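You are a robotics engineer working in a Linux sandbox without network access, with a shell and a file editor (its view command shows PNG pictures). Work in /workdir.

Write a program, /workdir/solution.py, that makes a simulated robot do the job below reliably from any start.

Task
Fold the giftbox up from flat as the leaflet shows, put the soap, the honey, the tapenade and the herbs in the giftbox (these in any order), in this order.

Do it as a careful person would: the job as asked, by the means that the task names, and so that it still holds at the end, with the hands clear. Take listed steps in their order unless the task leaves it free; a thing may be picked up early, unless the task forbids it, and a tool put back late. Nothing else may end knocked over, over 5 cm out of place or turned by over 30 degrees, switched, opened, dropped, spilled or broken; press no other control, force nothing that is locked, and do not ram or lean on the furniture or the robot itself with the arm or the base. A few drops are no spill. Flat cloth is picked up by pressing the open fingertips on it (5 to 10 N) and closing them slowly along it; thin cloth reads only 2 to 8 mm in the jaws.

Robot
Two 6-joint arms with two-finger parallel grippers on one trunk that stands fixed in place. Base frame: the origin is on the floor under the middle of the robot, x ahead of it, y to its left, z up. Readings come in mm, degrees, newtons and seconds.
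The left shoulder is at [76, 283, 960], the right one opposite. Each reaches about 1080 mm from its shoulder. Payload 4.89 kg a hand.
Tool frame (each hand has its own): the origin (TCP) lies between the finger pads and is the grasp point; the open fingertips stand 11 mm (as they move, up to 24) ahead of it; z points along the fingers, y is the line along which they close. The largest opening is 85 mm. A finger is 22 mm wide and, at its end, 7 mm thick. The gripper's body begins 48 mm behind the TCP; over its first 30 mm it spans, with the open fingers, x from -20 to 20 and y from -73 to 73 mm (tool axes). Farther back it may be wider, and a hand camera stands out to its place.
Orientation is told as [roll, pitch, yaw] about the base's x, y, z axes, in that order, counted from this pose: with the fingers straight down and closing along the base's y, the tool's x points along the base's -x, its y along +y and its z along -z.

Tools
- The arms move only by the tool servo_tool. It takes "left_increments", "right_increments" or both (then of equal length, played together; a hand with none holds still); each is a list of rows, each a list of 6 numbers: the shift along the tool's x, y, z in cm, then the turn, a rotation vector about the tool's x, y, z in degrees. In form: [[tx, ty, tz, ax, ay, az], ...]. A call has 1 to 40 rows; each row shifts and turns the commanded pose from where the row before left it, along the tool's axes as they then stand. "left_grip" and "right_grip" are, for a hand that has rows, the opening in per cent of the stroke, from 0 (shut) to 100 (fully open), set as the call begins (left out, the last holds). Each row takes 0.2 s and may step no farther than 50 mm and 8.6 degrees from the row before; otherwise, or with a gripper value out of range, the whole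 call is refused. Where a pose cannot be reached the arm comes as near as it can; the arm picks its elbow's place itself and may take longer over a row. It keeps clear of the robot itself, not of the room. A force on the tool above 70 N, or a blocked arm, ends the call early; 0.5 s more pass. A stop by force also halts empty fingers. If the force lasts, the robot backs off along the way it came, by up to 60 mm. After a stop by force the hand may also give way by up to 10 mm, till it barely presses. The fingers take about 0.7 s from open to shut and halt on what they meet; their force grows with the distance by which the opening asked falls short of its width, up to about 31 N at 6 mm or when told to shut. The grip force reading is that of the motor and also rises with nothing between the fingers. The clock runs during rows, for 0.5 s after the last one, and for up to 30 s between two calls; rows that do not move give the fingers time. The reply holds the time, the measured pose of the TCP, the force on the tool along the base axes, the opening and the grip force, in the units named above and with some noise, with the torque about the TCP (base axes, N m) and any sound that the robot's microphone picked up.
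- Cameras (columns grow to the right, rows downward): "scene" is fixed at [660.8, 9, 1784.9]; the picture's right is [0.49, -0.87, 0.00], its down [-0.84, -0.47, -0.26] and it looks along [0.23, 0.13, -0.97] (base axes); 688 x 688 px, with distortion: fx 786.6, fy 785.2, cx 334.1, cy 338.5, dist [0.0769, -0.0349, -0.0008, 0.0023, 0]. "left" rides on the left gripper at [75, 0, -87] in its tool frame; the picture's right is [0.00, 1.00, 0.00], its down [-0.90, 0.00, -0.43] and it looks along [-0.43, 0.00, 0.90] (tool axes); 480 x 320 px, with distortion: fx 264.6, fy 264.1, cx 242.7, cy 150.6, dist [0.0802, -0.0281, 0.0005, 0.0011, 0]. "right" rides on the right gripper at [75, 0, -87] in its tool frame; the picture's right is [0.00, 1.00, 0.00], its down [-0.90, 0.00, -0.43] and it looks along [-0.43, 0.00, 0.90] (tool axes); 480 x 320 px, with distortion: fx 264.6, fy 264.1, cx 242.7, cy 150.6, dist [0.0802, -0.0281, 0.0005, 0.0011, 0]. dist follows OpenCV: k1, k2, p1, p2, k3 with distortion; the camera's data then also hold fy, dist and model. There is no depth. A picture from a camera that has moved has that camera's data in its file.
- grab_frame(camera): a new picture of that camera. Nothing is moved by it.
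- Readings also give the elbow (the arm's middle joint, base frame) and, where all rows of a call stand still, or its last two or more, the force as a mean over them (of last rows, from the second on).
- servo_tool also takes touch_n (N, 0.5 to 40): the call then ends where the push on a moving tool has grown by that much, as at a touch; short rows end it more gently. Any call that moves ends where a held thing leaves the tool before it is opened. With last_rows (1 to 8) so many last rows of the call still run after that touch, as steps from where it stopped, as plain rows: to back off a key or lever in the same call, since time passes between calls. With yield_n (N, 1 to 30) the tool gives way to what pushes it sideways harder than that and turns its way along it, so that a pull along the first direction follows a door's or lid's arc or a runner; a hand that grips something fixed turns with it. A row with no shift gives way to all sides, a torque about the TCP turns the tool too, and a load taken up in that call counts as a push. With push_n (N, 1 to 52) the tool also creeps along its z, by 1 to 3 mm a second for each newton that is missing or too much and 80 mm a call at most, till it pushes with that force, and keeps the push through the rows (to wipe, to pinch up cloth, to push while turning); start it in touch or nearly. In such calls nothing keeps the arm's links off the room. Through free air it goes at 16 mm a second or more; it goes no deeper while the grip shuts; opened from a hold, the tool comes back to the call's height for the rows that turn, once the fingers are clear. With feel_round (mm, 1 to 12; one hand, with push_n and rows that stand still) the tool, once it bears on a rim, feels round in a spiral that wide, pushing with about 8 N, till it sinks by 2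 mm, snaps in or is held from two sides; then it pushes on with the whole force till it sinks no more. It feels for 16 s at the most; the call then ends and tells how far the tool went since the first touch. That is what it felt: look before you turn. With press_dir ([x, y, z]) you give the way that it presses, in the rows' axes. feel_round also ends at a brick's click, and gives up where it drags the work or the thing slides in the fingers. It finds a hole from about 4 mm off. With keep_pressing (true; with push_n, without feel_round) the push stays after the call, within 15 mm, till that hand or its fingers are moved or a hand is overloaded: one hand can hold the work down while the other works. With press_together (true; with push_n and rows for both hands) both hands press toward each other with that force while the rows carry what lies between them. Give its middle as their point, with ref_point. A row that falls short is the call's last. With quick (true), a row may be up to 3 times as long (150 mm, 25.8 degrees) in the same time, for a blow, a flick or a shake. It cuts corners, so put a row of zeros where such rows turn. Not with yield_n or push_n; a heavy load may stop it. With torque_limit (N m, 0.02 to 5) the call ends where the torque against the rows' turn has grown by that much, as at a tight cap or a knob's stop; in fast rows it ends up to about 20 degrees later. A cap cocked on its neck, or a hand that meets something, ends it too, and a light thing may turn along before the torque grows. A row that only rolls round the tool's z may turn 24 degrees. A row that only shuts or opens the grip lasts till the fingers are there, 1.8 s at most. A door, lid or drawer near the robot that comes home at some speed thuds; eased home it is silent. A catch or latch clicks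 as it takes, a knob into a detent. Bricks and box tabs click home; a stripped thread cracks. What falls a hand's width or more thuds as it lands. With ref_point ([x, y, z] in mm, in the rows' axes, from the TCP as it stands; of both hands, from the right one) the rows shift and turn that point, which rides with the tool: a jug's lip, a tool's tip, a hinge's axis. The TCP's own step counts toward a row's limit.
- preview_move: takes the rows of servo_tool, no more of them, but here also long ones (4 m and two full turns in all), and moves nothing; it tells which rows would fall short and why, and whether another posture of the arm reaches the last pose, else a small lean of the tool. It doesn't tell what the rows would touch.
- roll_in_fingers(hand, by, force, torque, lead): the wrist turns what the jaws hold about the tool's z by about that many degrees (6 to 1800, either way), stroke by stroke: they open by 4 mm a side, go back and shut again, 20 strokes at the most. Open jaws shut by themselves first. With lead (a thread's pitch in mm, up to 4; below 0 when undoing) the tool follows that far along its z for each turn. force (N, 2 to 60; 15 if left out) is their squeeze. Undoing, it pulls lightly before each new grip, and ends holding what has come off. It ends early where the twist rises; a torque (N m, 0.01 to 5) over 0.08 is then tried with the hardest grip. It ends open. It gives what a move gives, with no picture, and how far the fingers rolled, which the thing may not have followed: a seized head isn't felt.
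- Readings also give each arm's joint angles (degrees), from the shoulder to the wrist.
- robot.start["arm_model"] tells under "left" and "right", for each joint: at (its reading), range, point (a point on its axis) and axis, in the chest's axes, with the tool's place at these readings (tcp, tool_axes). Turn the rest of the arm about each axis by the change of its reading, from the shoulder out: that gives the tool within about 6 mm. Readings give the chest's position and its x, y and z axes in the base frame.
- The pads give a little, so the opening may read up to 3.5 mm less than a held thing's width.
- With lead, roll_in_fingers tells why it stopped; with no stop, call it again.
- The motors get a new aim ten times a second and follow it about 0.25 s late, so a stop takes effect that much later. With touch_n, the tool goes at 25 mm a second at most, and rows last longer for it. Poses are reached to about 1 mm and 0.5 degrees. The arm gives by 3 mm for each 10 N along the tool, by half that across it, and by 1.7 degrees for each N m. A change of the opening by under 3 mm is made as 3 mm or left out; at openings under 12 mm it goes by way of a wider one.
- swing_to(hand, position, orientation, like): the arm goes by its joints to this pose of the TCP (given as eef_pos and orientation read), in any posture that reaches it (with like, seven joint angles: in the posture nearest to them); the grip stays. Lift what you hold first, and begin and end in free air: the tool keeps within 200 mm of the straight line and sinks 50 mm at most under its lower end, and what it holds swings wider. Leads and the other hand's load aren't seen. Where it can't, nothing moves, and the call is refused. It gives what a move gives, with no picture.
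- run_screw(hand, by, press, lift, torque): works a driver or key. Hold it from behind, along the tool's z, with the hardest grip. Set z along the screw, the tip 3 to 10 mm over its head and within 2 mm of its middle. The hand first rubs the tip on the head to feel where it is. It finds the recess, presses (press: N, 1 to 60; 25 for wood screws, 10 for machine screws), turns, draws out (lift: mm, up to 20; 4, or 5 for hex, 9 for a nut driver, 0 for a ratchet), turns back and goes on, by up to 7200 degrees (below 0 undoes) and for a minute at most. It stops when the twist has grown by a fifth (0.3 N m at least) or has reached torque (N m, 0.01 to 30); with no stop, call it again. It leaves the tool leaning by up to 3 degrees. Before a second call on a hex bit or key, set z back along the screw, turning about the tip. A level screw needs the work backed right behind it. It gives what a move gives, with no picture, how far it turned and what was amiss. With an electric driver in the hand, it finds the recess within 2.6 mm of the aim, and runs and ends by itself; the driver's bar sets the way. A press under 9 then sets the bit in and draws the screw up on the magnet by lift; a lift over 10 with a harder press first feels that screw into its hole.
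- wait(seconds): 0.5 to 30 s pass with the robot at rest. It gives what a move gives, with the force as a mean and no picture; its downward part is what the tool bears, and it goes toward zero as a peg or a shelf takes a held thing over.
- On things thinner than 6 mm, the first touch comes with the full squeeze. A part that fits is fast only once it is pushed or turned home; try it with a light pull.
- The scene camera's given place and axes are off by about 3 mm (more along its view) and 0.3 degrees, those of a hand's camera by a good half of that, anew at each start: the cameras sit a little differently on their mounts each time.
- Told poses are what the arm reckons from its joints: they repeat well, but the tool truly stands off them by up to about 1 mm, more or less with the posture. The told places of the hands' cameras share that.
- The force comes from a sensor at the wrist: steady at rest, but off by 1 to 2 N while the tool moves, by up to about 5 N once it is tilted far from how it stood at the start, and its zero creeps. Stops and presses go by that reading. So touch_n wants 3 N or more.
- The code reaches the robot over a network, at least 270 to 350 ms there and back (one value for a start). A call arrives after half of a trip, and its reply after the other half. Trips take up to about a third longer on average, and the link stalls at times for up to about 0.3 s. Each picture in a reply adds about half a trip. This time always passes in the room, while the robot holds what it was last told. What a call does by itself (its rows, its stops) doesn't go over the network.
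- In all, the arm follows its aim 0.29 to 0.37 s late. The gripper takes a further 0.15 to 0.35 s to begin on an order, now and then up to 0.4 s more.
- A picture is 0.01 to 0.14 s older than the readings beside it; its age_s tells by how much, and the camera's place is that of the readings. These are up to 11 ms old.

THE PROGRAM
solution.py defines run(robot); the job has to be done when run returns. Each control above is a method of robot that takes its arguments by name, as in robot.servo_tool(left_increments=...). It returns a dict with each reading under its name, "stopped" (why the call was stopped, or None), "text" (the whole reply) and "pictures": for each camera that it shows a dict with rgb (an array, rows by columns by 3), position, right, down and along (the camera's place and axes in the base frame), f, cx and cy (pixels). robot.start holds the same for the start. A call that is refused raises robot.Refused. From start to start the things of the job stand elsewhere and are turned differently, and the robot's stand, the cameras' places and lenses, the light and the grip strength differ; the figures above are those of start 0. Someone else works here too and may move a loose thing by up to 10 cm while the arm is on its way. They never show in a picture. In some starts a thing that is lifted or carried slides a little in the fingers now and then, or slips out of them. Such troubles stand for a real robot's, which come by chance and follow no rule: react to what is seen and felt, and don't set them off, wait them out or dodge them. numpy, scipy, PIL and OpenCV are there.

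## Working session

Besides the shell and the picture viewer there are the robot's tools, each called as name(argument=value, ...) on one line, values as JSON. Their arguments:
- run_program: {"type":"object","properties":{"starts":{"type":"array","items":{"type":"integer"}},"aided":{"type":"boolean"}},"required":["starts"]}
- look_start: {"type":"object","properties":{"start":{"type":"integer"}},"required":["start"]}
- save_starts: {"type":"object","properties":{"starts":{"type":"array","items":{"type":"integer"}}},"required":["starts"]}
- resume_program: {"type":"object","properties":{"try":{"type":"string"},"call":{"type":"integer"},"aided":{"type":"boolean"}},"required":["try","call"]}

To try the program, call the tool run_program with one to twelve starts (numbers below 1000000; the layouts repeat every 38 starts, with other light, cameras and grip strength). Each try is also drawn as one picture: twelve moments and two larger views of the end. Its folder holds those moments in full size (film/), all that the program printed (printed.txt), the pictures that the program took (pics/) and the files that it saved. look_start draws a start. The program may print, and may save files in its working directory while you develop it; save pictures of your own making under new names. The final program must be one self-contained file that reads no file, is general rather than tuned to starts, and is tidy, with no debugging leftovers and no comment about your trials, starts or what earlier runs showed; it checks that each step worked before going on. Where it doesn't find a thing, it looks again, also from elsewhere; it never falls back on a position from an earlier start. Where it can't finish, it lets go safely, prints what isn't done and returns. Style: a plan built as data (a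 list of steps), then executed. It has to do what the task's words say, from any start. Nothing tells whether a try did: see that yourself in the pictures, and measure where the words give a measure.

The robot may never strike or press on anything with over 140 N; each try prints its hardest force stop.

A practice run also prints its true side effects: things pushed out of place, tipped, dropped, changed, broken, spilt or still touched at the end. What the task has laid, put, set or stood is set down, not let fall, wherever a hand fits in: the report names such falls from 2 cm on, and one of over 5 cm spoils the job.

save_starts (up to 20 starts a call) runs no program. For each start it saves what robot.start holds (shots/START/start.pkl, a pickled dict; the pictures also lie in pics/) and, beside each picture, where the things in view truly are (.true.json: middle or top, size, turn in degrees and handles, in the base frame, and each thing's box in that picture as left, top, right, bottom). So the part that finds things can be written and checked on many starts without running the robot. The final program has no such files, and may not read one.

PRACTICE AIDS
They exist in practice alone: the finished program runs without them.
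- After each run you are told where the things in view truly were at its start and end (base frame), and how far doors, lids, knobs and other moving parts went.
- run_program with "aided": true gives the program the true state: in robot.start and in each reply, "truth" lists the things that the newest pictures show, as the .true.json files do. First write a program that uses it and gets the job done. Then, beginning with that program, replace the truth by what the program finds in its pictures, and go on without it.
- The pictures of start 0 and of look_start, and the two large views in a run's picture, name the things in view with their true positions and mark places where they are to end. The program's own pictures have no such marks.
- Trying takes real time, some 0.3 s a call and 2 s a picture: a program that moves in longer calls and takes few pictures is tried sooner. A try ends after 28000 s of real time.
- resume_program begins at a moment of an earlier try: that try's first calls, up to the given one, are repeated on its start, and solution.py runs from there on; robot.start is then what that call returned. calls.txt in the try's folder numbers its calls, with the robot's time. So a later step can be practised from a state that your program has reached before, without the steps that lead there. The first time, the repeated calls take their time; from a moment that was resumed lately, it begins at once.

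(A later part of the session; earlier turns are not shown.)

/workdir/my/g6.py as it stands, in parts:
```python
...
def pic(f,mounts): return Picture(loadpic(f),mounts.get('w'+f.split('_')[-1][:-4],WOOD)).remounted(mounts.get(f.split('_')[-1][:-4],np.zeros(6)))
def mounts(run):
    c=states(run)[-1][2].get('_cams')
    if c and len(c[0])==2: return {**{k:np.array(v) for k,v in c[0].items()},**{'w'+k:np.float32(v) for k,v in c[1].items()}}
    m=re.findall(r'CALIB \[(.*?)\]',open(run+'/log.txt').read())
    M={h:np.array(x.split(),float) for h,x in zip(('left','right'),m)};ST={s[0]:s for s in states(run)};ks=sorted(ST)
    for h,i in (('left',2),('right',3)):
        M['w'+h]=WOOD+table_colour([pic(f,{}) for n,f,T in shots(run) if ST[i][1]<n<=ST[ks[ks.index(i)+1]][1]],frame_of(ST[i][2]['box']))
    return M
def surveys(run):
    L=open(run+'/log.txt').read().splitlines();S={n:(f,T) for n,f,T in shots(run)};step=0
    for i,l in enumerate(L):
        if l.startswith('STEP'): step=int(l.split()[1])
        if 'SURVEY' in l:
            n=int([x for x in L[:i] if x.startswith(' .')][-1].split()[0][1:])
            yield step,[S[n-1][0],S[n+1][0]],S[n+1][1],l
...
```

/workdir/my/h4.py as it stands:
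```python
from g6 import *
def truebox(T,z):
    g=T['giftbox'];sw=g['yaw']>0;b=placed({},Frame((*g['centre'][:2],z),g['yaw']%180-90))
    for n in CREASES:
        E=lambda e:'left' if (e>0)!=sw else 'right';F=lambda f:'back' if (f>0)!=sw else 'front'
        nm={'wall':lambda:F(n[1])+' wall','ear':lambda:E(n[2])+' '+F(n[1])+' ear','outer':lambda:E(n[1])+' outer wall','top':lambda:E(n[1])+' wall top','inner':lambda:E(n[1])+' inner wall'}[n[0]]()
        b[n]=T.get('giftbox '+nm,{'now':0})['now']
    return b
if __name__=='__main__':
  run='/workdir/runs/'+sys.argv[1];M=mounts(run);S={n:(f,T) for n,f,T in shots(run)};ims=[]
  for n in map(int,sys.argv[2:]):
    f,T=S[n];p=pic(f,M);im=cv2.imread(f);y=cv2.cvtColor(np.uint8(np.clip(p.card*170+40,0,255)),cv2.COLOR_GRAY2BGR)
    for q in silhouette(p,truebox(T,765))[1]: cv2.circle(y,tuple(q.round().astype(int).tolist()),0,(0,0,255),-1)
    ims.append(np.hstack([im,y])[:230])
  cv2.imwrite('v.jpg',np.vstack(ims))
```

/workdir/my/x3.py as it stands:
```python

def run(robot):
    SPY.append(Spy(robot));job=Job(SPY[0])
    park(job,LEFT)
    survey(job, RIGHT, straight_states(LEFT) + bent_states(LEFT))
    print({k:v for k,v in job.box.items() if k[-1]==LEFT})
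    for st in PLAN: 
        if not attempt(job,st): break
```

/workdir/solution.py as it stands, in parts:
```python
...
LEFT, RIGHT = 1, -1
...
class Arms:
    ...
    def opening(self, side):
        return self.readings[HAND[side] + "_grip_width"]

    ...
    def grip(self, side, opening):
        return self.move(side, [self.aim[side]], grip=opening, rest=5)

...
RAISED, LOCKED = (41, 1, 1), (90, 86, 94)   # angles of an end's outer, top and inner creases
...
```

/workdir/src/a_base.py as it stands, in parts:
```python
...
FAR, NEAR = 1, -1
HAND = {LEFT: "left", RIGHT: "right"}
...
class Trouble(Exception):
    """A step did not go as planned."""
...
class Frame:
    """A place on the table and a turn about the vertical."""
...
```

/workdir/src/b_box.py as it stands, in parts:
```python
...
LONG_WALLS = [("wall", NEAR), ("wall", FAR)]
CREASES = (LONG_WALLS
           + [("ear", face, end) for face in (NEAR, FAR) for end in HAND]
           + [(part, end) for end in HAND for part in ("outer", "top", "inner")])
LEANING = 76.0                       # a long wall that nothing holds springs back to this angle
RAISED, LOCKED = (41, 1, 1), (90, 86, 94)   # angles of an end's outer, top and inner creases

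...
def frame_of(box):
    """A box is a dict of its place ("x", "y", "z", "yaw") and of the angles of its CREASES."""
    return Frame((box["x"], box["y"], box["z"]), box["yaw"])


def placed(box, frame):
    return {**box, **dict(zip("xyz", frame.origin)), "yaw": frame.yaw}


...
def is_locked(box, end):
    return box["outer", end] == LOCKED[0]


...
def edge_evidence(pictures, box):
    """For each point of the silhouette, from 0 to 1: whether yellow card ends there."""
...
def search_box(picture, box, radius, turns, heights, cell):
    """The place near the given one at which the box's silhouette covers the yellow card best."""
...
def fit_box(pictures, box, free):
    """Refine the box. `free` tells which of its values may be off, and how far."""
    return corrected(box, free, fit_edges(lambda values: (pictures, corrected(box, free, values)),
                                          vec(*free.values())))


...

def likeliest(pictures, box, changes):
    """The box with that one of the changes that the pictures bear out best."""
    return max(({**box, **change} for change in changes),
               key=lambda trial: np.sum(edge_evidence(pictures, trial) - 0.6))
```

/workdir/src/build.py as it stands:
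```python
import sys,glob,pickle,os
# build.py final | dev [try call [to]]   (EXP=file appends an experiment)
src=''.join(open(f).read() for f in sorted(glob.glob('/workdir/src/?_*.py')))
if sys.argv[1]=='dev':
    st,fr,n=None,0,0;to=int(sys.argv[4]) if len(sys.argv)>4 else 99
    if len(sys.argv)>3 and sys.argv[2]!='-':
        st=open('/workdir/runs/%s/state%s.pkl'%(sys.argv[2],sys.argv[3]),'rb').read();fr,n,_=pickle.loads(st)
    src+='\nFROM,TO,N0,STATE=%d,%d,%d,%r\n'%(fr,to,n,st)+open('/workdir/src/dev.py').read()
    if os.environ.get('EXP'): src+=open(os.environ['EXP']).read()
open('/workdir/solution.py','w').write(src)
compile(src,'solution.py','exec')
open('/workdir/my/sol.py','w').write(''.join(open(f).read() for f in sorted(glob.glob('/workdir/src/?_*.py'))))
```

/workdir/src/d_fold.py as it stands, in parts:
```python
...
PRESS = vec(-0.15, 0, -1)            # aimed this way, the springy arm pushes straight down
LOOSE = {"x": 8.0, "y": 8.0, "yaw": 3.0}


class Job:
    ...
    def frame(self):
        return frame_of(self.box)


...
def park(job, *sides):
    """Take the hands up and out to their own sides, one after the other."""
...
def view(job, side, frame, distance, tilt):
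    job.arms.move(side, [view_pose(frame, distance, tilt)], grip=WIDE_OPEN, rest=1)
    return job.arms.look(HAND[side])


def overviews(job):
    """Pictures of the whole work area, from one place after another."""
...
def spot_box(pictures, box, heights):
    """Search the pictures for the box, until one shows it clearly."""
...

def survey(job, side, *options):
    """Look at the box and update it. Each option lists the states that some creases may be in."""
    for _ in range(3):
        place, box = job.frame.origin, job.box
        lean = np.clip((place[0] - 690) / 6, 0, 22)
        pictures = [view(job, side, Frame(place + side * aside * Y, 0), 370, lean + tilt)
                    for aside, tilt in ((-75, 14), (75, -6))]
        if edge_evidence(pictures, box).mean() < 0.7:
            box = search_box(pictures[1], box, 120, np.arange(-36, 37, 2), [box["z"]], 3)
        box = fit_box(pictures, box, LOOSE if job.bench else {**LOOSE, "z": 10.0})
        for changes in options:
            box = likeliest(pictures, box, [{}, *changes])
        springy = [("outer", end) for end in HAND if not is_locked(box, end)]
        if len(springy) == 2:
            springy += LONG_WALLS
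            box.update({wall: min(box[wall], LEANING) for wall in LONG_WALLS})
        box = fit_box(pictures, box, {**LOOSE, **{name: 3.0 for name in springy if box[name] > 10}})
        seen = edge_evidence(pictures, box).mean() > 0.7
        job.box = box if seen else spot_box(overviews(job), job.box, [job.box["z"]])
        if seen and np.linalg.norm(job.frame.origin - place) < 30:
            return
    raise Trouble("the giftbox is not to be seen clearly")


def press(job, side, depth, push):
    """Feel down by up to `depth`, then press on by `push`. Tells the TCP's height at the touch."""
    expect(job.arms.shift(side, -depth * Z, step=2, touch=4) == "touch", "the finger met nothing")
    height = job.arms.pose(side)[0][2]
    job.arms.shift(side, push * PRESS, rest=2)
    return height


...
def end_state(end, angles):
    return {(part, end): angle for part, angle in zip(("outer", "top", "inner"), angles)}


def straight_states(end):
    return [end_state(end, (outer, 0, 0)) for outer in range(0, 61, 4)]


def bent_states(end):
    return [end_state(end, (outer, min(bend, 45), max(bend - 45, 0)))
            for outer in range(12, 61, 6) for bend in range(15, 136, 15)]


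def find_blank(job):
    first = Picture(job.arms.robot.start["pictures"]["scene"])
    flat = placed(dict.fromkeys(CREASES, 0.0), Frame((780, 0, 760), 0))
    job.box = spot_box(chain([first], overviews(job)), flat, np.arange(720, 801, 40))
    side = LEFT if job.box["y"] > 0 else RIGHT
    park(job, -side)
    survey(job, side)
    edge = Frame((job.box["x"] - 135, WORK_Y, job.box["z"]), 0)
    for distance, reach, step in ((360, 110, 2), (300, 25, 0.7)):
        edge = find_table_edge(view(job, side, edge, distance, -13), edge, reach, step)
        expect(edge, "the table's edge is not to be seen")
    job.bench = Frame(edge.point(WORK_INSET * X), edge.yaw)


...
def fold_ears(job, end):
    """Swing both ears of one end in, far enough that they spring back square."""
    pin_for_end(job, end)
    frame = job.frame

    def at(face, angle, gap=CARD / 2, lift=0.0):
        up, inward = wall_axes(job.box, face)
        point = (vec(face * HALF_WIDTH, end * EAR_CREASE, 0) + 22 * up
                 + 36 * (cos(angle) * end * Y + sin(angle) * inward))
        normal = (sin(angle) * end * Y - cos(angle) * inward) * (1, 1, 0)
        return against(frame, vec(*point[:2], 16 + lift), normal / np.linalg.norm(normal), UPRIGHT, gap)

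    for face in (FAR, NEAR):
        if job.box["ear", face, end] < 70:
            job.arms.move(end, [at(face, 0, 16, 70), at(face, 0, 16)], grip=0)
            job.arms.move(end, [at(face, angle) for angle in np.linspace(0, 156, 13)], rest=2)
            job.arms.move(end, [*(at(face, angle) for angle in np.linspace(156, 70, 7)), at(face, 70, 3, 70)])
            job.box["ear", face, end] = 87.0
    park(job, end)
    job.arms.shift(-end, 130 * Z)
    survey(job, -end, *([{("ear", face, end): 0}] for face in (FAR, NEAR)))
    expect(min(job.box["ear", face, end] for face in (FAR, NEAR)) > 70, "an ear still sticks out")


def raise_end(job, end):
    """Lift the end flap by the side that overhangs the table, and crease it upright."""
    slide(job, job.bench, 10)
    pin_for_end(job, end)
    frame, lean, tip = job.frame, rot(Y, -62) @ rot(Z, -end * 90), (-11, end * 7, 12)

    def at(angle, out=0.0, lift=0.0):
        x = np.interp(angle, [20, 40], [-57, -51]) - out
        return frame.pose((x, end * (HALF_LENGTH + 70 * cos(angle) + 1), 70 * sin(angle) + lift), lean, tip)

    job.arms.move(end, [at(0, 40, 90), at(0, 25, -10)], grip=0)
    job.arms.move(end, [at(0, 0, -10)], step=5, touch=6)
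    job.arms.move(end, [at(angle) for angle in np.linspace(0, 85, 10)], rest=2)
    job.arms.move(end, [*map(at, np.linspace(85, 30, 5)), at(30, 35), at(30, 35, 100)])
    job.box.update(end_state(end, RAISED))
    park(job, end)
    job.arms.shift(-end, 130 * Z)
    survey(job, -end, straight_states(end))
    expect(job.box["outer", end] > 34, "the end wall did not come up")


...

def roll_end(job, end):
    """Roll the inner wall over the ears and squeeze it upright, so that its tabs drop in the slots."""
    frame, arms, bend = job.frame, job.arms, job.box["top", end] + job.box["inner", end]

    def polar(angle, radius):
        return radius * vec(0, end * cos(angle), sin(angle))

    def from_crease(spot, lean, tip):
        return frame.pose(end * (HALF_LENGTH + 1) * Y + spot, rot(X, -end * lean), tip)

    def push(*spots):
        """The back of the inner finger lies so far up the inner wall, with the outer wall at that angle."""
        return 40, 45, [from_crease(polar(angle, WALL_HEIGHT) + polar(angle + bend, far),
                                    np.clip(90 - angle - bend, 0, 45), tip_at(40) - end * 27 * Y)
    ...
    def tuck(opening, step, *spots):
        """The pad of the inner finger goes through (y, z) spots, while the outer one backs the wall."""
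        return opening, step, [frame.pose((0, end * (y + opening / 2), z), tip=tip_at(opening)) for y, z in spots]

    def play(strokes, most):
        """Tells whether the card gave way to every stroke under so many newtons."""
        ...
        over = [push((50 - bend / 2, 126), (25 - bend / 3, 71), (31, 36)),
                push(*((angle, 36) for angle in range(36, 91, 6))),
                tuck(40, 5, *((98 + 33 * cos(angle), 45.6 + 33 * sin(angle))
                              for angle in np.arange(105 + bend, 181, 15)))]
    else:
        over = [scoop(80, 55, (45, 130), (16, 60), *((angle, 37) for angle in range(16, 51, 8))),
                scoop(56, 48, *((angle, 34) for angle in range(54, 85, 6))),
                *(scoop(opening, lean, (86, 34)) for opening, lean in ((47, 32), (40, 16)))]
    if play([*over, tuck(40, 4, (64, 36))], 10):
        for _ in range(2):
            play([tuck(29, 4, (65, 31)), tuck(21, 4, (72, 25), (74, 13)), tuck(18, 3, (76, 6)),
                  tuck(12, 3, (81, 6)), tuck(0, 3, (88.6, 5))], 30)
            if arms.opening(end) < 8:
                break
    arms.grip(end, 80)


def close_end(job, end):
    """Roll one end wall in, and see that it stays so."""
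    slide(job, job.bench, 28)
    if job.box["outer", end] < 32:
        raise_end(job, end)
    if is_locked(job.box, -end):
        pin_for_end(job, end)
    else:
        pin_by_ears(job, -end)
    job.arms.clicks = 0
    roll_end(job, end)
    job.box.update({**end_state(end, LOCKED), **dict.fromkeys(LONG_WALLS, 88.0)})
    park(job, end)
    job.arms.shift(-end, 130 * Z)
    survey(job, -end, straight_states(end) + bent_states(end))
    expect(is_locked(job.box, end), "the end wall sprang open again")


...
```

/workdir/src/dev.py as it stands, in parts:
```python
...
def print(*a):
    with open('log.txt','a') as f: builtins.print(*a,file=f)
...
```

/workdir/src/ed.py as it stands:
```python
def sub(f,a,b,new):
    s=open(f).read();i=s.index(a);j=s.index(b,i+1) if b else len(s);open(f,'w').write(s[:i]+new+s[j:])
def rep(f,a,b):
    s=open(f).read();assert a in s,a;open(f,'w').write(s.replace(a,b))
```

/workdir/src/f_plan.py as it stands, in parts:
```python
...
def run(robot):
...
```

resume_program(try="038_start12", call=182, aided=true)

```text
start 12: the program ran to its end; ended at 675 s after 125 calls; force stops 0; side effects: none; picture: runs/039_start12/film.png
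truly, at the start (base frame, mm): giftbox middle [780.0, 24.0, 766.0], turned -113.0 degrees; soap middle [993.0, 158.0, 786.0], turned -76.0 degrees; giftbox inside top [784.0, 23.0, 767.0], turned -113.0 degrees; honey middle [995.0, 268.0, 796.0], turned -91.0 degrees; tapenade middle [979.0, -192.0, 796.0], turned -98.0 degrees; herbs middle [994.0, -83.0, 798.0], turned -98.0 degrees; giftbox left front ear middle [750.0, 162.0, 766.0], turned to 0.0 degrees (shut 90.0, open 0.0); giftbox left inner wall middle [844.0, 172.0, 766.0], turned to 0.0 degrees (shut 90.0, open 0.0); giftbox left wall top middle [834.0, 150.0, 766.0], turned to 0.0 degrees (shut 90.0, open 0.0); giftbox left outer wall middle [825.0, 128.0, 766.0], turned to 0.0 degrees (shut 90.0, open 0.0); giftbox front wall middle [704.0, 57.0, 766.0], turned to 0.0 degrees (shut 90.0, open 0.0); giftbox right front ear middle [660.0, -49.0, 766.0], turned to 0.0 degrees (shut 90.0, open 0.0); giftbox right inner wall middle [716.0, -124.0, 766.0], turned to 0.0 degrees (shut 90.0, open 0.0); giftbox left back ear middle [900.0, 97.0, 766.0], turned to 0.0 degrees (shut 90.0, open 0.0); giftbox right wall top middle [726.0, -102.0, 766.0], turned to 0.0 degrees (shut 90.0, open 0.0); giftbox right outer wall middle [735.0, -80.0, 766.0], turned to 0.0 degrees (shut 90.0, open 0.0)
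truly, at the end (base frame, mm): giftbox middle [676.0, 48.0, 766.0], turned 89.0 degrees; soap middle [993.0, 158.0, 786.0], turned -76.0 degrees; giftbox inside top [672.0, 48.0, 767.0], turned 89.0 degrees; honey middle [995.0, 268.0, 796.0], turned -91.0 degrees; tapenade middle [979.0, -192.0, 796.0], turned -98.0 degrees; herbs middle [994.0, -83.0, 798.0], turned -98.0 degrees; giftbox left inner wall middle [674.0, -96.0, 812.0], turned to 1.3 degrees (shut 90.0, open 0.0); giftbox left front ear middle [715.0, -43.0, 792.0], turned to 84.6 degrees (shut 90.0, open 0.0); giftbox left wall top middle [674.0, -78.0, 796.0], turned to 1.2 degrees (shut 90.0, open 0.0); giftbox left back ear middle [634.0, -42.0, 792.0], turned to 84.0 degrees (shut 90.0, open 0.0); giftbox left outer wall middle [674.0, -60.0, 780.0], turned to 39.5 degrees (shut 90.0, open 0.0); giftbox front wall middle [742.0, 47.0, 788.0], turned to 76.8 degrees (shut 90.0, open 0.0); giftbox back wall middle [610.0, 50.0, 787.0], turned to 76.2 degrees (shut 90.0, open 0.0); giftbox right inner wall middle [678.0, 147.0, 815.0], turned to 69.3 degrees (shut 90.0, open 0.0); giftbox right front ear middle [718.0, 139.0, 792.0], turned to 82.5 degrees (shut 90.0, open 0.0); giftbox right back ear middle [638.0, 141.0, 792.0], turned to 82.6 degrees (shut 90.0, open 0.0)
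truly, parts that move: giftbox left front ear turns from 90 (shut) to 0 (open) degrees: 0 at the start, -14.2 to 159.2 on the way, 84.6 at the end; giftbox left inner wall turns from 90 (shut) to 0 (open) degrees: 0 at the start, 0 to 2.9 on the way, 1.3 at the end; giftbox left wall top turns from 90 (shut) to 0 (open) degrees: 0 at the start, 0 to 4 on the way, 1.2 at the end; giftbox left outer wall turns from 90 (shut) to 0 (open) degrees: 0 at the start, 0 to 83 on the way, 39.5 at the end; giftbox front wall turns from 90 (shut) to 0 (open) degrees: 0 at the start, 0 to 144.7 on the way, 76.8 at the end; giftbox right front ear turns from 90 (shut) to 0 (open) degrees: 0 at the start, -14.2 to 155.4 on the way, 82.5 at the end; giftbox right inner wall turns from 90 (shut) to 0 (open) degrees: 0 at the start, 0 to 117.8 on the way, 69.3 at the end; giftbox left back ear turns from 90 (shut) to 0 (open) degrees: 0 at the start, -11.4 to 158.7 on the way, 84 at the end
```

```bash
cd /workdir; sed 's/  */ /g' runs/039_start12/log.txt | cut -c1-190 | head -60
```

```text
 .183 l [579.2 400.1 999.6] F [-0.5 -0.4 -0.1] w 85.3 oF -0.1 
 .184 r [ 610. 128.8 1028.7] F [ 0. -0.4 0.1] w 85.3 oF 0.7 
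 .186 r [ 704.1 -21.9 1038.5] F [0.7 0.8 0. ] w 85.3 oF 0.0 
 SURVEYr q0.95 [678.3 51.5 765.1] -0.7 w-1=77 w+1=78 o+1=56 o-1=40 ERR [0.3 1.5 0.1] 0.3 BW=76 FW=77 LBE=84 LFE=85 LOW=40 RBE=83 RFE=82 ROW=51 RWT=45
{('wall', 1): np.float64(77.62039819530635), ('ear', -1, 1): 87.0, ('ear', 1, 1): 87.0, ('outer', 1): np.float64(55.89786548278341), ('top', 1): 45, ('inner', 1): 60}
STEP 11 roll the left end wall over its ears call 187 t 415.1
 .188 r [677.7 -39.8 835. ] F [0. 0.2 0.3] w 52.5 oF 0.6 
 .189 r [677.3 -38.9 831. ] F [0.3 0.3 0.6] w 44.5 oF 0.6 
 .190 r [677.7 -37. 829. ] F [ 0.5 -0.9 4.1] w 35.1 oF 0.6 
 .191 r [677.6 -27.1 823.9] F [0.4 0. 4.2] w 25.5 oF 0.3 
 .192 r [677.9 -25.6 818.9] F [ 0.5 0.8 12.6] w 24.7 oF 0.6 
 .193 r [678.4 -25.8 818.4] F [ 0.3 0.1 17. ] w 25.2 oF 0.7 
 .194 l [733.3 192.3 993.9] F [-0.5 -1.8 -0.2] w 85.3 oF 12.9 
 PIN q0.97 [677.9 56.7 765.1] -0.7 w-1=94 w+1=94 o+1=56 o-1=40 ERR [-0.1 6.7 0.1] 0.3
 .196 l [678.6 154.7 832.8] F [-0.8 -0.9 -0.8] w 80.3 oF 12.6 ROW=49
 .197 l [679. 142.2 833.5] F [-0.1 -0.3 -0.5] w 56.4 oF 12.4 ROW=80
 .198 l [679.4 137.9 829.2] F [-0.5 2.2 -0.5] w 50.4 oF 12.2 ROW=77 RWT=58
 .199 l [679.1 132. 825.6] F [0.8 1.3 0.2] w 43.7 oF 9.9 RIW=84 ROW=71
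 .200 l [679.1 134.6 823.9] F [ 0.8 -1.1 0. ] w 43.2 oF 10.2 RIW=87 ROW=59
 .201 l [679. 130.9 819.5] F [ 0.2 -0.1 0.9] w 43.2 oF 8.7 RIW=93 ROW=68
 .202 l [679.2 137. 814.8] F [-8.9 4.8 28.7] w 43.2 oF 6.9 RIW=93 ROW=59
 .203 l [680.3 136.8 810.6] F [-8.2 4.2 34.4] w 42.9 oF 7.1 RIW=95 ROW=59
 .204 l [679.7 130.8 819.5] F [-1.6 -0.1 0.1] w 42.9 oF 8.6 RIW=95 ROW=66
 .205 l [679.2 136.3 810.6] F [-5.4 1.3 20.5] w 42.9 oF 6.6 RIW=95 ROW=60
 .206 l [679.2 136.4 810.4] F [-10.1 2.4 33. ] w 42.9 oF 6.2 RIW=95 ROW=60
 .207 l [679.4 136.3 810.6] F [-0.4 -1.2 0.8] w 80.3 oF 7.3 RIW=56 ROW=52
 .208 l [579.9 401.5 988.8] F [-0.1 -1. -0.1] w 80.3 oF 6.8 
 .209 r [676.8 -26.9 939.6] F [ 0.4 0.3 -0.4] w 23.1 oF 0.5 
 .210 r [ 604. 126.6 1028.5] F [ 0.1 0.2 -0.1] w 85.3 oF 0.5 
 .212 r [ 699.1 -24. 1037.6] F [0.4 0.5 0.1] w 85.3 oF 0.4 
 SURVEYr q0.98 [678.1 45.3 765.1] -0.7 w-1=76 w+1=78 o+1=50 o-1=40 ERR [1.1 2.3 0.1] 0.3 BW=76 FW=77 LBE=84 LFE=85 LOW=40 RBE=83 RFE=82 RIW=56 ROW=52 RWT=29
 TROUBLE Trouble('the end wall sprang open again')
Trouble when trying to roll the left end wall over its ears: the end wall sprang open again.
 .214 r [ 579.9 -299. 999.6] F [ 0.2 0.1 -0.2] w 85.3 oF 0.4 
 .215 l [ 603.7 -30.6 1026.6] F [-0.2 0.3 0.5] w 85.3 oF -0.2 
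 .217 l [ 699.3 120.8 1036.3] F [-0.8 -0.8 0.3] w 85.3 oF -0.4 
 SURVEYl q0.98 [676.9 46.8 765.1] -0.8 w-1=78 w+1=78 o+1=54 o-1=38 ERR [-0.1 3.8 0.1] 0.2 BW=76 FW=77 LBE=84 LFE=85 LOW=40 RBE=83 RFE=82 RIW=56 ROW=52 RWT=29
STEP 11 roll the left end wall over its ears call 218 t 484.0
 .219 l [580.1 399.8 999. ] F [-0.5 -0.8 0.1] w 85.3 oF 0.3 
 .220 r [676.3 -44.3 836.4] F [0. 0.4 0.2] w 52.5 oF 0.6 
 .221 r [675.5 -43.6 830.9] F [ 0.6 -0.3 0.2] w 44.5 oF 0.7 
 .222 r [675.9 -41.4 828.5] F [ 0.5 -0.6 3.9] w 35.1 oF 0.4 
 .223 r [675.4 -32.2 822.7] F [0.1 0.1 3.2] w 25.5 oF 0.5 
 .224 r [676.6 -30.9 815.7] F [1.9 0.3 6.7] w 25.5 oF 0.4 
 .225 r [676.5 -30.2 814.9] F [ 0.4 0.1 11.6] w 26.5 oF 0.6 
 .226 r [676. -31. 810.7] F [ 0.7 0.5 10.1] w 26.5 oF 0.7 
 .227 r [676.4 -30.4 809.9] F [-1.1 -0.3 15.2] w 27.6 oF 0.5 
 .228 l [732.6 187.2 993.8] F [-0.8 -1.2 0.3] w 85.3 oF 13.4 
 PIN q0.97 [677.1 49.7 765.1] -0.6 w-1=94 w+1=94 o+1=54 o-1=38 ERR [0.1 6.7 0.1] 0.4
 .230 l [676.8 150.5 833.4] F [-1.6 -0.6 -0.8] w 80.3 oF 13.6 RIW=56 ROW=49
 .231 l [678.3 137.6 833.2] F [-1.4 0.4 -0.6] w 56.4 oF 13.4 RIW=56 ROW=77
 .232 l [678.3 132.2 829.2] F [-0.9 -0.2 0.1] w 47.6 oF 13.4 RIW=56 ROW=78
 .233 l [678.1 127.9 826.4] F [-0.7 0.5 0.3] w 40.8 oF 13.8 RIW=64 ROW=79
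 .234 l [678.4 129.2 825.4] F [-1.2 -5.1 4.8] w 41.1 oF 13.5 RIW=86 ROW=75
 .235 l [678.1 126.1 819.3] F [-1.1 -1.1 2.6] w 29.6 oF 13.7 RIW=95 ROW=83
 .236 l [677.7 131.4 801.7] F [-0.6 -2. 1.1] w 20.3 oF 13.5 RIW=101 ROW=89 RWT=65
 .237 l [678.2 131. 794.8] F [-0.7 -1.6 1.6] w 17.7 oF 13.6 RIW=104 ROW=89 RWT=67
 .238 l [678.7 134.1 794.7] F [-0.9 -2.2 0.2] w 12.5 oF 13.6 RIW=111 ROW=90 RWT=67
 .239 l [678.2 133.3 794.1] F [ 0.2 -8.9 0.8] w 6.5 oF 13.0 RIW=112 ROW=90 RWT=68
 .240 l [678.3 133.3 793.9] F [-0.7 -0.5 0.5] w 80.3 oF 13.3 RIW=64 ROW=52
```

```bash
cd /workdir/src && cat > /tmp/e.py <<'E'
from ed import *
f='d_fold.py'
sub(f,'def straight_states','def find_blank','''def open_states(end, *bends):
    """The ways in which an end flap may stand open, when it is bent by so much at the wall's top."""
    return [end_state(end, (outer, min(bend, 45), max(bend - 45, 0))) for bend in bends for outer in range(0, 61, 4)]


''')
rep(f,'survey(job, -end, straight_states(end))','survey(job, -end, open_states(end, 0))')
rep(f,'''    """Roll the inner wall over the ears and squeeze it upright, so that its tabs drop in the slots."""
''','''    """Roll the inner wall over the ears and squeeze it upright, so that its tabs drop in the slots.

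    Tells the bend that the flap keeps if it springs open again.
    """
''')
sub(f,'    if play([*over','def close_end','''    rolled = play([*over, tuck(40, 4, (64, 36))], 10)
    for _ in range(2):
        if rolled and arms.opening(end) > 8:
            play([tuck(29, 4, (65, 31)), tuck(21, 4, (72, 25), (74, 13)), tuck(18, 3, (76, 6)),
                  tuck(12, 3, (81, 6)), tuck(0, 3, (88.6, 5))], 30)
    arms.grip(end, 80)
    return 95 if rolled else max(bend, 45)


''')
rep(f,'    roll_end(job, end)\n','    bend = roll_end(job, end)\n')
rep(f,'straight_states(end) + bent_states(end)','open_states(end, 0, bend)')
rep('../my/x3.py','straight_states(LEFT) + bent_states(LEFT)','open_states(LEFT,0,45)')
rep('../my/x3.py','    park(job,LEFT)','    park(job,LEFT);job.box.update(end_state(LEFT,LOCKED))')
E
PYTHONPATH=. python3 /tmp/e.py && EXP=/workdir/my/x3.py python3 build.py dev 038_start12 182 15; grep -n "_states" ../solution.py
```

```text
782:def open_states(end, *bends):
890:    survey(job, -end, open_states(end, 0))
985:    survey(job, -end, open_states(end, 0, bend))
1332:    survey(job, RIGHT, open_states(LEFT,0,45))
```

resume_program(try="038_start12", call=182, aided=true)

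```text
start 12: the program ran to its end; ended at 559 s after 70 calls; force stops 0; side effects: none; picture: runs/040_start12/film.png
truly, at the start (base frame, mm): giftbox middle [780.0, 24.0, 766.0], turned -113.0 degrees; soap middle [993.0, 158.0, 786.0], turned -76.0 degrees; giftbox inside top [784.0, 23.0, 767.0], turned -113.0 degrees; honey middle [995.0, 268.0, 796.0], turned -91.0 degrees; tapenade middle [979.0, -192.0, 796.0], turned -98.0 degrees; herbs middle [994.0, -83.0, 798.0], turned -98.0 degrees; giftbox left front ear middle [750.0, 162.0, 766.0], turned to 0.0 degrees (shut 90.0, open 0.0); giftbox left inner wall middle [844.0, 172.0, 766.0], turned to 0.0 degrees (shut 90.0, open 0.0); giftbox left wall top middle [834.0, 150.0, 766.0], turned to 0.0 degrees (shut 90.0, open 0.0); giftbox left outer wall middle [825.0, 128.0, 766.0], turned to 0.0 degrees (shut 90.0, open 0.0); giftbox front wall middle [704.0, 57.0, 766.0], turned to 0.0 degrees (shut 90.0, open 0.0); giftbox right front ear middle [660.0, -49.0, 766.0], turned to 0.0 degrees (shut 90.0, open 0.0); giftbox right inner wall middle [716.0, -124.0, 766.0], turned to 0.0 degrees (shut 90.0, open 0.0); giftbox left back ear middle [900.0, 97.0, 766.0], turned to 0.0 degrees (shut 90.0, open 0.0); giftbox right wall top middle [726.0, -102.0, 766.0], turned to 0.0 degrees (shut 90.0, open 0.0); giftbox right outer wall middle [735.0, -80.0, 766.0], turned to 0.0 degrees (shut 90.0, open 0.0)
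truly, at the end (base frame, mm): giftbox middle [681.0, 9.0, 766.0], turned 90.0 degrees; soap middle [993.0, 158.0, 786.0], turned -76.0 degrees; giftbox inside top [677.0, 9.0, 767.0], turned 90.0 degrees; honey middle [995.0, 268.0, 796.0], turned -91.0 degrees; tapenade middle [979.0, -192.0, 796.0], turned -98.0 degrees; herbs middle [994.0, -83.0, 798.0], turned -98.0 degrees; giftbox left inner wall middle [681.0, -138.0, 809.0], turned to 1.0 degrees (shut 90.0, open 0.0); giftbox left wall top middle [681.0, -119.0, 794.0], turned to 0.9 degrees (shut 90.0, open 0.0); giftbox left back ear middle [635.0, -82.0, 796.0], turned to 83.5 degrees (shut 90.0, open 0.0); giftbox left outer wall middle [681.0, -100.0, 779.0], turned to 37.1 degrees (shut 90.0, open 0.0); giftbox left front ear middle [724.0, -82.0, 794.0], turned to 84.1 degrees (shut 90.0, open 0.0); giftbox right inner wall middle [682.0, 134.0, 826.0], turned to -0.8 degrees (shut 90.0, open 0.0); giftbox right wall top middle [682.0, 128.0, 803.0], turned to 23.5 degrees (shut 90.0, open 0.0); giftbox right back ear middle [636.0, 101.0, 796.0], turned to 82.6 degrees (shut 90.0, open 0.0); giftbox right outer wall middle [682.0, 114.0, 783.0], turned to 51.3 degrees (shut 90.0, open 0.0); giftbox back wall middle [611.0, 9.0, 786.0], turned to 65.3 degrees (shut 90.0, open 0.0)
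truly, parts that move: giftbox left front ear turns from 90 (shut) to 0 (open) degrees: 0 at the start, 0 to 101.6 on the way, 84.1 at the end; giftbox left inner wall turns from 90 (shut) to 0 (open) degrees: 0 at the start, 0 to 1.4 on the way, 1 at the end; giftbox left wall top turns from 90 (shut) to 0 (open) degrees: 0 at the start, 0 to 1.4 on the way, 0.9 at the end; giftbox left outer wall turns from 90 (shut) to 0 (open) degrees: 0 at the start, 0 to 40.1 on the way, 37.1 at the end; giftbox front wall turns from 90 (shut) to 0 (open) degrees: 0 at the start, 0 to 91.8 on the way, 69.5 at the end; giftbox right front ear turns from 90 (shut) to 0 (open) degrees: 0 at the start, 0 to 89.8 on the way, 82.6 at the end; giftbox right inner wall turns from 90 (shut) to 0 (open) degrees: 0 at the start, -5.3 to 1.5 on the way, -0.8 at the end; giftbox left back ear turns from 90 (shut) to 0 (open) degrees: 0 at the start, 0 to 98.4 on the way, 83.5 at the end
```

```bash
cd /workdir; sed 's/  */ /g' runs/040_start12/log.txt | cut -c1-190 | head -75
```

```text
 .183 l [579.9 400. 999.8] F [-0.4 -0.7 -0.3] w 85.3 oF -0.1 
 .184 r [ 610.9 128.7 1029.2] F [ 0.3 -0.5 -0.3] w 85.3 oF 0.8 
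 .186 r [ 703.9 -22.7 1037.6] F [0.4 0.6 0. ] w 85.3 oF 0.3 
 SURVEYr q0.88 [683.1 48.5 765.1] -2.2 w-1=71 w+1=87 o+1=90 o-1=43 ERR [ 5.1 -1.5 0.1] -1.2 BW=76 FW=77 LBE=84 LFE=85 LOW=40 RBE=83 RFE=82 ROW=51
{('wall', 1): np.float64(86.95909418268359), ('ear', -1, 1): 87.0, ('ear', 1, 1): 87.0, ('outer', 1): 90, ('top', 1): 86, ('inner', 1): 94}
STEP 11 roll the left end wall over its ears call 187 t 415.0
 .188 r [679.2 -41.9 835.3] F [0.5 0. 0.2] w 52.5 oF 0.5 
 .189 r [679. -41.7 830.9] F [-0.5 0.2 1.5] w 44.5 oF 0.3 
 .190 r [680.3 -40.3 828.4] F [ 0.4 -0.2 3.7] w 35.1 oF 0.3 
 .191 r [681.4 -30.2 823.6] F [ 0.2 -0.4 4. ] w 25.2 oF 0.5 
 .192 r [682. -28.9 818.6] F [ 1. 0.6 11.8] w 24.7 oF 0.5 
 .193 r [682.7 -29. 818.2] F [ 0.3 0.4 17.7] w 24.4 oF 0.5 
 .194 l [740.8 184.9 993.3] F [-1.2 -1.4 0.2] w 85.3 oF 18.0 
 PIN q0.94 [678.2 38.7 765.1] -0.4 w-1=96 w+1=93 o+1=90 o-1=43 ERR [ -0.8 -11.3 0.1] 0.6
 .196 l [678.6 143.1 834.2] F [-0.6 -0.8 -1.1] w 80.3 oF 16.0 ROW=62
 .197 l [679. 132.4 833.6] F [-0.9 6.4 -0.8] w 58.0 oF 15.6 ROW=90
 .198 l [678.9 124.4 828.8] F [-0.7 -0.5 -0.2] w 48.1 oF 0.3 stopped in row 5 (left hand): the held thing left the tool FW=77 ROW=53
 .199 l [678.8 124.4 829.8] F [-0.8 -1. -0.5] w 47.6 oF 0.5 FW=77 ROW=53
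 .200 l [678.6 119.7 826.3] F [-0.7 -0.7 -0.2] w 40.3 oF 0.2 BW=76 FW=77 ROW=52
 .201 l [677.8 123.2 823.9] F [ 0. -1.3 0. ] w 40.3 oF 0.4 BW=76 FW=77 ROW=52
 .202 l [678.2 118.9 819.5] F [-0.6 -0.1 0.4] w 29.6 oF 0.4 BW=76 FW=77 ROW=52
 .203 l [679. 122. 801.5] F [-0.6 -0.6 0.7] w 21.6 oF 0.4 BW=76 FW=77 ROW=50
 .204 l [679.5 123.4 800.6] F [-3.2 -1.1 11.2] w 20.3 oF 0.3 FW=77 ROW=49
 .205 l [680.3 123.7 803.3] F [-1.8 -5.4 17.1] w 15.6 oF 0.3 FW=74 ROW=58 RWT=46
 .206 l [681. 123.5 806.4] F [ -2.7 -10.8 27.3] w 8.3 oF 0.6 ROW=83
 .207 l [679.1 119. 819.2] F [-0.3 -0.5 -0.4] w 29.1 oF 0.4 FW=70 ROW=52 RWT=45
 .208 l [679.1 122.5 802. ] F [-1. -0.9 0.6] w 21.3 oF 0.3 BW=70 FW=70 ROW=48
 .209 l [679.3 123.2 801.1] F [-3.2 -1.1 12.1] w 20.3 oF 0.4 BW=70 FW=70 RWT=49
 .210 l [679.7 123.1 804. ] F [-1.6 -5.6 18.1] w 16.4 oF 0.4 BW=70 FW=70 ROW=50 RWT=51
 .211 l [680. 123.5 805.5] F [-3.4 -7.6 23.9] w 14.3 oF 0.4 FW=70 ROW=54 RWT=52
 .212 l [681.1 123. 810.3] F [-0.3 -0.6 0.3] w 80.9 oF 0.3 BW=65 FW=70 ROW=51
 TROUBLE Trouble('the left hand fell short of its aim')
Trouble when trying to roll the left end wall over its ears: the left hand fell short of its aim.
 .213 l [580. 396.3 994.5] F [-0.5 -0.7 0.1] w 80.9 oF 0.3 
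 .214 r [ 579.6 -300.5 1000. ] F [0.3 0.2 0.3] w 23.1 oF -0.3 
 .215 l [ 604.5 -38.5 1010.2] F [0.1 0.2 0.9] w 85.3 oF -0.2 
 SURVEYl q0.94 [678.2 38.7 765.1] -0.4 w-1=96 w+1=93 o+1=90 o-1=43 ERR [-2.8 29.7 0.1] -0.4 BW=65 FW=70 LBE=84 LFE=84 LOW=37 RBE=83 RFE=83 ROW=51 RWT=24
Trouble when trying to roll the left end wall over its ears: the left hand fell short of its aim.
 .216 l [ 580.3 398.9 1000.5] F [-0.9 -0.3 0. ] w 85.3 oF -0.1 
 .217 l [ 602.8 -35.7 1028.4] F [0.2 0.1 0.9] w 85.3 oF -0.6 
 .219 l [ 698.6 113.3 1037.9] F [-0.5 -0.7 0.5] w 85.3 oF 0.2 
 .221 l [ 579.4 399.4 1000.1] F [-0.8 -0.8 0.1] w 85.3 oF 0.3 
 .223 l [ 699.7 139.4 1130.8] F [-0.1 -0.2 0.4] w 85.3 oF -0.4 
 .225 l [580.2 399.8 999.9] F [-0.9 -0.4 0.4] w 85.3 oF -0.9 
 .226 l [ 700.7 140.9 1129.5] F [-0.1 0.4 0.7] w 85.3 oF -0.2 
 .228 l [ 580.9 399.6 1000.2] F [-0.6 -0.3 0.4] w 85.3 oF -0.1 
 .229 r [ 699.6 -39.4 1130.2] F [-0.1 0.3 0. ] w 85.3 oF -0.1 
 .231 r [ 580.7 -300.3 1000.1] F [0.5 0.4 0.4] w 85.3 oF 0.5 
 .232 r [ 699.8 -39. 1129.8] F [-0.2 -0.2 -0.2] w 85.3 oF 0.3 
 .234 r [ 580.1 -300.5 999.6] F [0.2 0.7 0.1] w 85.3 oF 0.1 
 SURVEYl q0.17 [678.2 38.7 765.1] -0.4 w-1=96 w+1=93 o+1=90 o-1=43 ERR [-2.8 29.7 0.1] -0.4 BW=65 FW=70 LBE=84 LFE=84 LOW=37 RBE=83 RFE=83 ROW=51 RWT=24
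Trouble when trying to roll the left end wall over its ears: the giftbox is not to be seen.
 .235 l [ 603.3 -36.2 1028.8] F [-0.5 0.1 0.8] w 85.3 oF 0.1 
 .237 l [ 698.1 113.7 1038.4] F [-0.9 -1.4 0.2] w 85.3 oF -0.1 
 .239 l [ 580.3 400.5 1000.2] F [-0.2 -0.7 0.1] w 85.3 oF 0.1 
 .241 l [ 699.9 140.4 1130. ] F [-1. -0.4 0.4] w 85.3 oF 0.0 
 .243 l [581.2 399.4 999.9] F [-0.7 -0.8 0.4] w 85.3 oF -0.1 
 .244 l [ 699.3 141.1 1129.2] F [0.4 0.2 1.2] w 85.3 oF -0.2 
 .246 l [ 579.6 400.3 1000.6] F [-0.7 -0.5 0.5] w 85.3 oF -0.1 
 .247 r [ 699.7 -38.9 1129.8] F [ 0.5 -0.3 -0.2] w 85.3 oF 0.7 
 .249 r [ 580. -301. 999.6] F [0.6 0.3 0.2] w 85.3 oF 0.0 
 .250 r [ 700. -40.2 1130.2] F [ 0.1 -0.2 -0.2] w 85.3 oF 0.6 
 .252 r [ 579.7 -299.9 1000.6] F [0.3 0.4 0. ] w 85.3 oF 0.4 
 SURVEYl q0.17 [678.2 38.7 765.1] -0.4 w-1=96 w+1=93 o+1=90 o-1=43 ERR [-2.8 29.7 0.1] -0.4 BW=65 FW=70 LBE=84 LFE=84 LOW=37 RBE=83 RFE=83 ROW=51 RWT=24
Trouble when trying to roll the left end wall over its ears: the giftbox is not to be seen.
```

```bash
cd /workdir/src && cat > /tmp/e.py <<'E'
from ed import *
sub('b_box.py','def likeliest',None,'''def settle(pictures, box):
    """Refine the box's place, and the angles of those creases that spring back."""
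    springy = [("outer", end) for end in HAND if not is_locked(box, end)]
    if len(springy) == 2:
        springy += LONG_WALLS
        box = {**box, **{wall: min(box[wall], LEANING) for wall in LONG_WALLS}}
    return fit_box(pictures, fit_box(pictures, box, LOOSE),
                   {**LOOSE, **{name: 3.0 for name in springy if box[name] > 10}})


def likeliest(pictures, box, changes):
    """The box, as it is or with one of the changes, that the pictures bear out best."""
    def support(trial):
        return np.sum(edge_evidence(pictures, trial) - 0.75)

    best = settle(pictures, box)
    for start in (box, best) if changes else ():
        changed = max(({**start, **change} for change in changes), key=support)
        best = max(best, settle(pictures, changed), key=support)
    return best


''')
rep('b_box.py','''RAISED, LOCKED =''','''LOOSE = {"x": 8.0, "y": 8.0, "yaw": 3.0}    # how far the box may lie off its known place
RAISED, LOCKED =''')
rep('d_fold.py','''LOOSE = {"x": 8.0, "y": 8.0, "yaw": 3.0}
''','')
sub('d_fold.py','def survey','def press(','''def survey(job, side, changes=()):
    """Look at the box and update it. The changes list other states that some creases may be in."""
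    for _ in range(3):
        place, box = job.frame.origin, job.box
        lean = np.clip((place[0] - 690) / 6, 0, 22)
        pictures = [view(job, side, Frame(place + side * aside * Y, 0), 370, lean + tilt)
                    for aside, tilt in ((-75, 14), (75, -6))]
        if edge_evidence(pictures, box).mean() < 0.7:
            box = search_box(pictures[1], box, 120, np.arange(-36, 37, 2), [box["z"]], 3)
        if not job.bench:
            box = fit_box(pictures, box, {**LOOSE, "z": 10.0})
        box = likeliest(pictures, box, changes)
        seen = edge_evidence(pictures, box).mean() > 0.7
        job.box = box if seen else spot_box(overviews(job), job.box, [job.box["z"]])
        if seen and np.linalg.norm(job.frame.origin - place) < 30:
            return
    raise Trouble("the giftbox is not to be seen clearly")


''')
rep('d_fold.py','''survey(job, -end, *([{("ear", face, end): 0}] for face in (FAR, NEAR)))''',
'''survey(job, -end, [{("ear", face, end): 0 for face in faces} for faces in ([FAR], [NEAR], [FAR, NEAR])])''')
E
PYTHONPATH=. python3 /tmp/e.py && python3 build.py final && cd ../my && cat > h8.py <<'E'
from h4 import *
import time
rng=np.random.default_rng(0)
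def test(run,Mrun=None,steps=None):
    M=mounts(Mrun or run)
    for step,fs,T,l in surveys(run):
        if step not in steps: continue
        ps=[pic(f,M) for f in fs];t=truebox(T,765)
        b=placed(dict.fromkeys(CREASES,0.),Frame(frame_of(t).origin+(*rng.normal(0,2,2),0),t['yaw']+rng.normal(0,.7)))
        if step>=4: b['wall',NEAR]=76
        if step>=6: b['wall',FAR]=76
        for e,s in ((1,7),(-1,8)):
            if step>=s: b['ear',1,e]=b['ear',-1,e]=87
        if step>=9: b.update(end_state(-1,RAISED))
        if step>=10: b.update(end_state(1,RAISED))
        if step>=11: b.update({**end_state(1,LOCKED),**dict.fromkeys(LONG_WALLS,88.)})
        if step>=12: b.update(end_state(-1,LOCKED))
        end={7:1,8:-1,9:-1,10:1,11:1,12:-1}.get(step,1)
        ch=[{("wall", NEAR): a} for a in range(0, 101, 5)] if step<7 else [{("ear", face, end): 0 for face in faces} for faces in ([FAR], [NEAR], [FAR, NEAR])] if step<9 else open_states(end,0) if step<11 else open_states(end,0,45 if 'RIW' not in l and 'ROW=5' in l else 95)
        t0=time.time();q0=edge_evidence(ps,b).mean()
        if q0<.7: b=search_box(ps[1], b, 120, np.arange(-36, 37, 2), [b["z"]], 3)
        r=likeliest(ps,b,ch)
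        print(run[-11:],step,'q0 %.2f q %.2f'%(q0,edge_evidence(ps,r).mean()),(frame_of(r).origin-frame_of(t).origin)[:2],'%.1f'%(r['yaw']-t['yaw']),*['%.0f/%.0f'%(r[n],t[n]) for n in CREASES if n[0]=='wall' or n[-1]==end and (n[0]=='ear')==(step<9) and step>6],'%.1fs'%(time.time()-t0))
R='/workdir/runs/'
if __name__=='__main__':
  test(R+'038_start12',steps=[11])
  test(R+'039_start12',R+'038_start12',steps=[11])
  for s in (10,5): test(R+'038_start%d'%s,steps=[4,6,7,8,9,10,11,12])
E
python3 h8.py
```

```text
038_start12 11 q0 0.71 q 1.00 [0.3 1.3] 0.3 76/76 78/77 53/51 45/45 0/1 1.2s
038_start12 11 q0 0.78 q 0.99 [-1.1  0.9] 0.1 79/76 77/77 53/51 45/45 0/1 1.1s
038_start12 11 q0 0.73 q 0.90 [0.7 2.5] -0.0 76/76 78/77 55/51 45/42 50/-14 1.1s
038_start12 11 q0 0.68 q 0.88 [4.6 3. ] -1.2 72/76 85/77 0/51 45/42 50/-14 1.2s
038_start12 11 q0 0.45 q 0.90 [0.7 1.4] 0.5 77/76 78/77 55/51 45/45 50/-25 1.2s
038_start12 11 q0 0.72 q 0.96 [-0.4  2.8] 0.2 78/76 78/77 65/51 0/45 0/-25 1.4s
038_start12 11 q0 0.63 q 0.92 [0.7 1.4] 0.4 77/76 78/77 56/52 45/54 50/-43 1.1s
039_start12 11 q0 0.67 q 0.98 [1.1 2.3] 0.3 76/76 78/77 50/52 45/29 50/56 1.1s
039_start12 11 q0 0.66 q 0.98 [0. 4.] 0.2 78/76 79/77 54/52 45/29 50/56 1.2s
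039_start12 11 q0 0.49 q 0.99 [0.9 1.7] 0.5 76/76 78/77 51/52 45/33 50/64 1.1s
039_start12 11 q0 0.54 q 0.99 [-0.1  2.9] 0.3 78/76 79/77 56/52 45/33 50/64 1.2s
039_start12 11 q0 0.62 q 0.99 [0.  2.5] 0.4 76/76 78/77 51/52 45/33 50/67 1.0s
039_start12 11 q0 0.56 q 0.99 [-0.9  3.8] 0.3 77/76 78/77 56/52 45/33 50/67 1.2s
039_start12 11 q0 0.59 q 0.99 [1.  3.3] 0.2 76/76 78/77 54/52 45/33 50/69 1.1s
038_start10 4 q0 1.00 q 1.00 [ 0.9 -1.2] -0.0 75/76 0/0 0.7s
038_start10 6 q0 0.92 q 1.00 [ 0.2 -0.5] -0.0 76/76 76/76 0.7s
038_start10 7 q0 0.86 q 1.00 [ 1.2 -1.1] -0.0 72/72 72/71 87/83 87/83 0.7s
038_start10 8 q0 0.99 q 1.00 [-0.5 -0.5] -0.2 72/71 71/71 87/84 87/85 0.7s
038_start10 9 q0 0.99 q 1.00 [-0.6  0. ] -0.2 72/71 72/71 42/42 1/1 1/1 0.9s
038_start10 10 q0 0.98 q 1.00 [ 1.4 -1. ] -0.0 71/71 72/71 40/40 1/1 1/1 0.9s
038_start10 11 q0 0.90 q 0.99 [-0.2  0.8] 0.5 88/84 88/91 90/89 86/82 94/98 0.9s
038_start10 12 q0 1.00 q 0.97 [-0.7 -0.3] 0.2 88/87 88/90 90/89 86/84 94/95 0.7s
/038_start5 4 q0 0.88 q 1.00 [-1.4 -0.1] -0.1 76/75 0/0 0.7s
/038_start5 6 q0 0.92 q 1.00 [-0.8 -0.2] 0.3 74/75 77/75 0.7s
/038_start5 7 q0 0.85 q 1.00 [-1.3  0.2] 0.2 70/71 72/70 87/85 87/82 0.6s
/038_start5 8 q0 0.98 q 1.00 [-1.   0.3] 0.3 71/72 72/71 87/86 87/84 0.6s
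/038_start5 9 q0 0.92 q 1.00 [-1.8 -0.7] 0.3 71/72 71/71 41/40 1/1 1/1 0.8s
/038_start5 10 q0 0.98 q 1.00 [-0.4  0.3] 0.2 71/72 72/71 41/40 1/1 1/1 0.8s
/038_start5 11 q0 0.99 q 1.00 [-0.  1.] 0.2 88/91 88/84 90/89 86/82 94/98 0.9s
/038_start5 12 q0 0.84 q 0.99 [-1.7 -0.3] 0.8 88/90 88/87 90/89 86/82 94/97 0.7s
```

```bash
cd /workdir/src && EXP=/workdir/my/x3.py python3 build.py dev 038_start12 182 15
```

```text
(no output)
```

resume_program(try="038_start12", call=182, aided=true)

```text
start 12: the program ran to its end; ended at 543 s after 61 calls; force stops 0; side effects: none; picture: runs/041_start12/film.png
truly, at the start (base frame, mm): giftbox middle [780.0, 24.0, 766.0], turned -113.0 degrees; soap middle [993.0, 158.0, 786.0], turned -76.0 degrees; giftbox inside top [784.0, 23.0, 767.0], turned -113.0 degrees; honey middle [995.0, 268.0, 796.0], turned -91.0 degrees; tapenade middle [979.0, -192.0, 796.0], turned -98.0 degrees; herbs middle [994.0, -83.0, 798.0], turned -98.0 degrees; giftbox left front ear middle [750.0, 162.0, 766.0], turned to 0.0 degrees (shut 90.0, open 0.0); giftbox left inner wall middle [844.0, 172.0, 766.0], turned to 0.0 degrees (shut 90.0, open 0.0); giftbox left wall top middle [834.0, 150.0, 766.0], turned to 0.0 degrees (shut 90.0, open 0.0); giftbox left outer wall middle [825.0, 128.0, 766.0], turned to 0.0 degrees (shut 90.0, open 0.0); giftbox front wall middle [704.0, 57.0, 766.0], turned to 0.0 degrees (shut 90.0, open 0.0); giftbox right front ear middle [660.0, -49.0, 766.0], turned to 0.0 degrees (shut 90.0, open 0.0); giftbox right inner wall middle [716.0, -124.0, 766.0], turned to 0.0 degrees (shut 90.0, open 0.0); giftbox left back ear middle [900.0, 97.0, 766.0], turned to 0.0 degrees (shut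 90.0, open 0.0); giftbox right wall top middle [726.0, -102.0, 766.0], turned to 0.0 degrees (shut 90.0, open 0.0); giftbox right outer wall middle [735.0, -80.0, 766.0], turned to 0.0 degrees (shut 90.0, open 0.0)
truly, at the end (base frame, mm): giftbox middle [677.0, 51.0, 766.0], turned 89.0 degrees; soap middle [993.0, 158.0, 786.0], turned -76.0 degrees; giftbox inside top [673.0, 51.0, 767.0], turned 89.0 degrees; honey middle [995.0, 268.0, 796.0], turned -91.0 degrees; tapenade middle [979.0, -192.0, 796.0], turned -98.0 degrees; herbs middle [994.0, -83.0, 798.0], turned -98.0 degrees; giftbox left wall top middle [675.0, -38.0, 810.0], turned to 88.5 degrees (shut 90.0, open 0.0); giftbox left inner wall middle [675.0, -35.0, 789.0], turned to 90.6 degrees (shut 90.0, open 0.0); giftbox left outer wall middle [675.0, -40.0, 788.0], turned to 89.4 degrees (shut 90.0, open 0.0); giftbox left back ear middle [640.0, -37.0, 787.0], turned to 89.5 degrees (shut 90.0, open 0.0); giftbox front wall middle [738.0, 50.0, 788.0], turned to 89.9 degrees (shut 90.0, open 0.0); giftbox back wall middle [615.0, 52.0, 788.0], turned to 89.1 degrees (shut 90.0, open 0.0); giftbox right wall top middle [678.0, 140.0, 810.0], turned to 88.6 degrees (shut 90.0, open 0.0); giftbox right inner wall middle [678.0, 137.0, 789.0], turned to 90.5 degrees (shut 90.0, open 0.0); giftbox right outer wall middle [678.0, 142.0, 788.0], turned to 89.4 degrees (shut 90.0, open 0.0); gift tray middle [987.0, -133.0, 771.0], turned -98.0 degrees
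truly, parts that move: giftbox left front ear turns from 90 (shut) to 0 (open) degrees: 0 at the start, 0 to 99.7 on the way, 89.5 at the end; giftbox left inner wall turns from 90 (shut) to 0 (open) degrees: 0 at the start, 0 to 106.9 on the way, 90.6 at the end; giftbox left wall top turns from 90 (shut) to 0 (open) degrees: 0 at the start, 0 to 103.7 on the way, 88.5 at the end; giftbox left outer wall turns from 90 (shut) to 0 (open) degrees: 0 at the start, 0 to 90.6 on the way, 89.4 at the end; giftbox front wall turns from 90 (shut) to 0 (open) degrees: 0 at the start, 0 to 91.8 on the way, 89.9 at the end; giftbox right front ear turns from 90 (shut) to 0 (open) degrees: 0 at the start, 0 to 89.6 on the way, 89.5 at the end; giftbox right inner wall turns from 90 (shut) to 0 (open) degrees: 0 at the start, 0 to 106.4 on the way, 90.5 at the end; giftbox left back ear turns from 90 (shut) to 0 (open) degrees: 0 at the start, 0 to 98.6 on the way, 89.5 at the end
```

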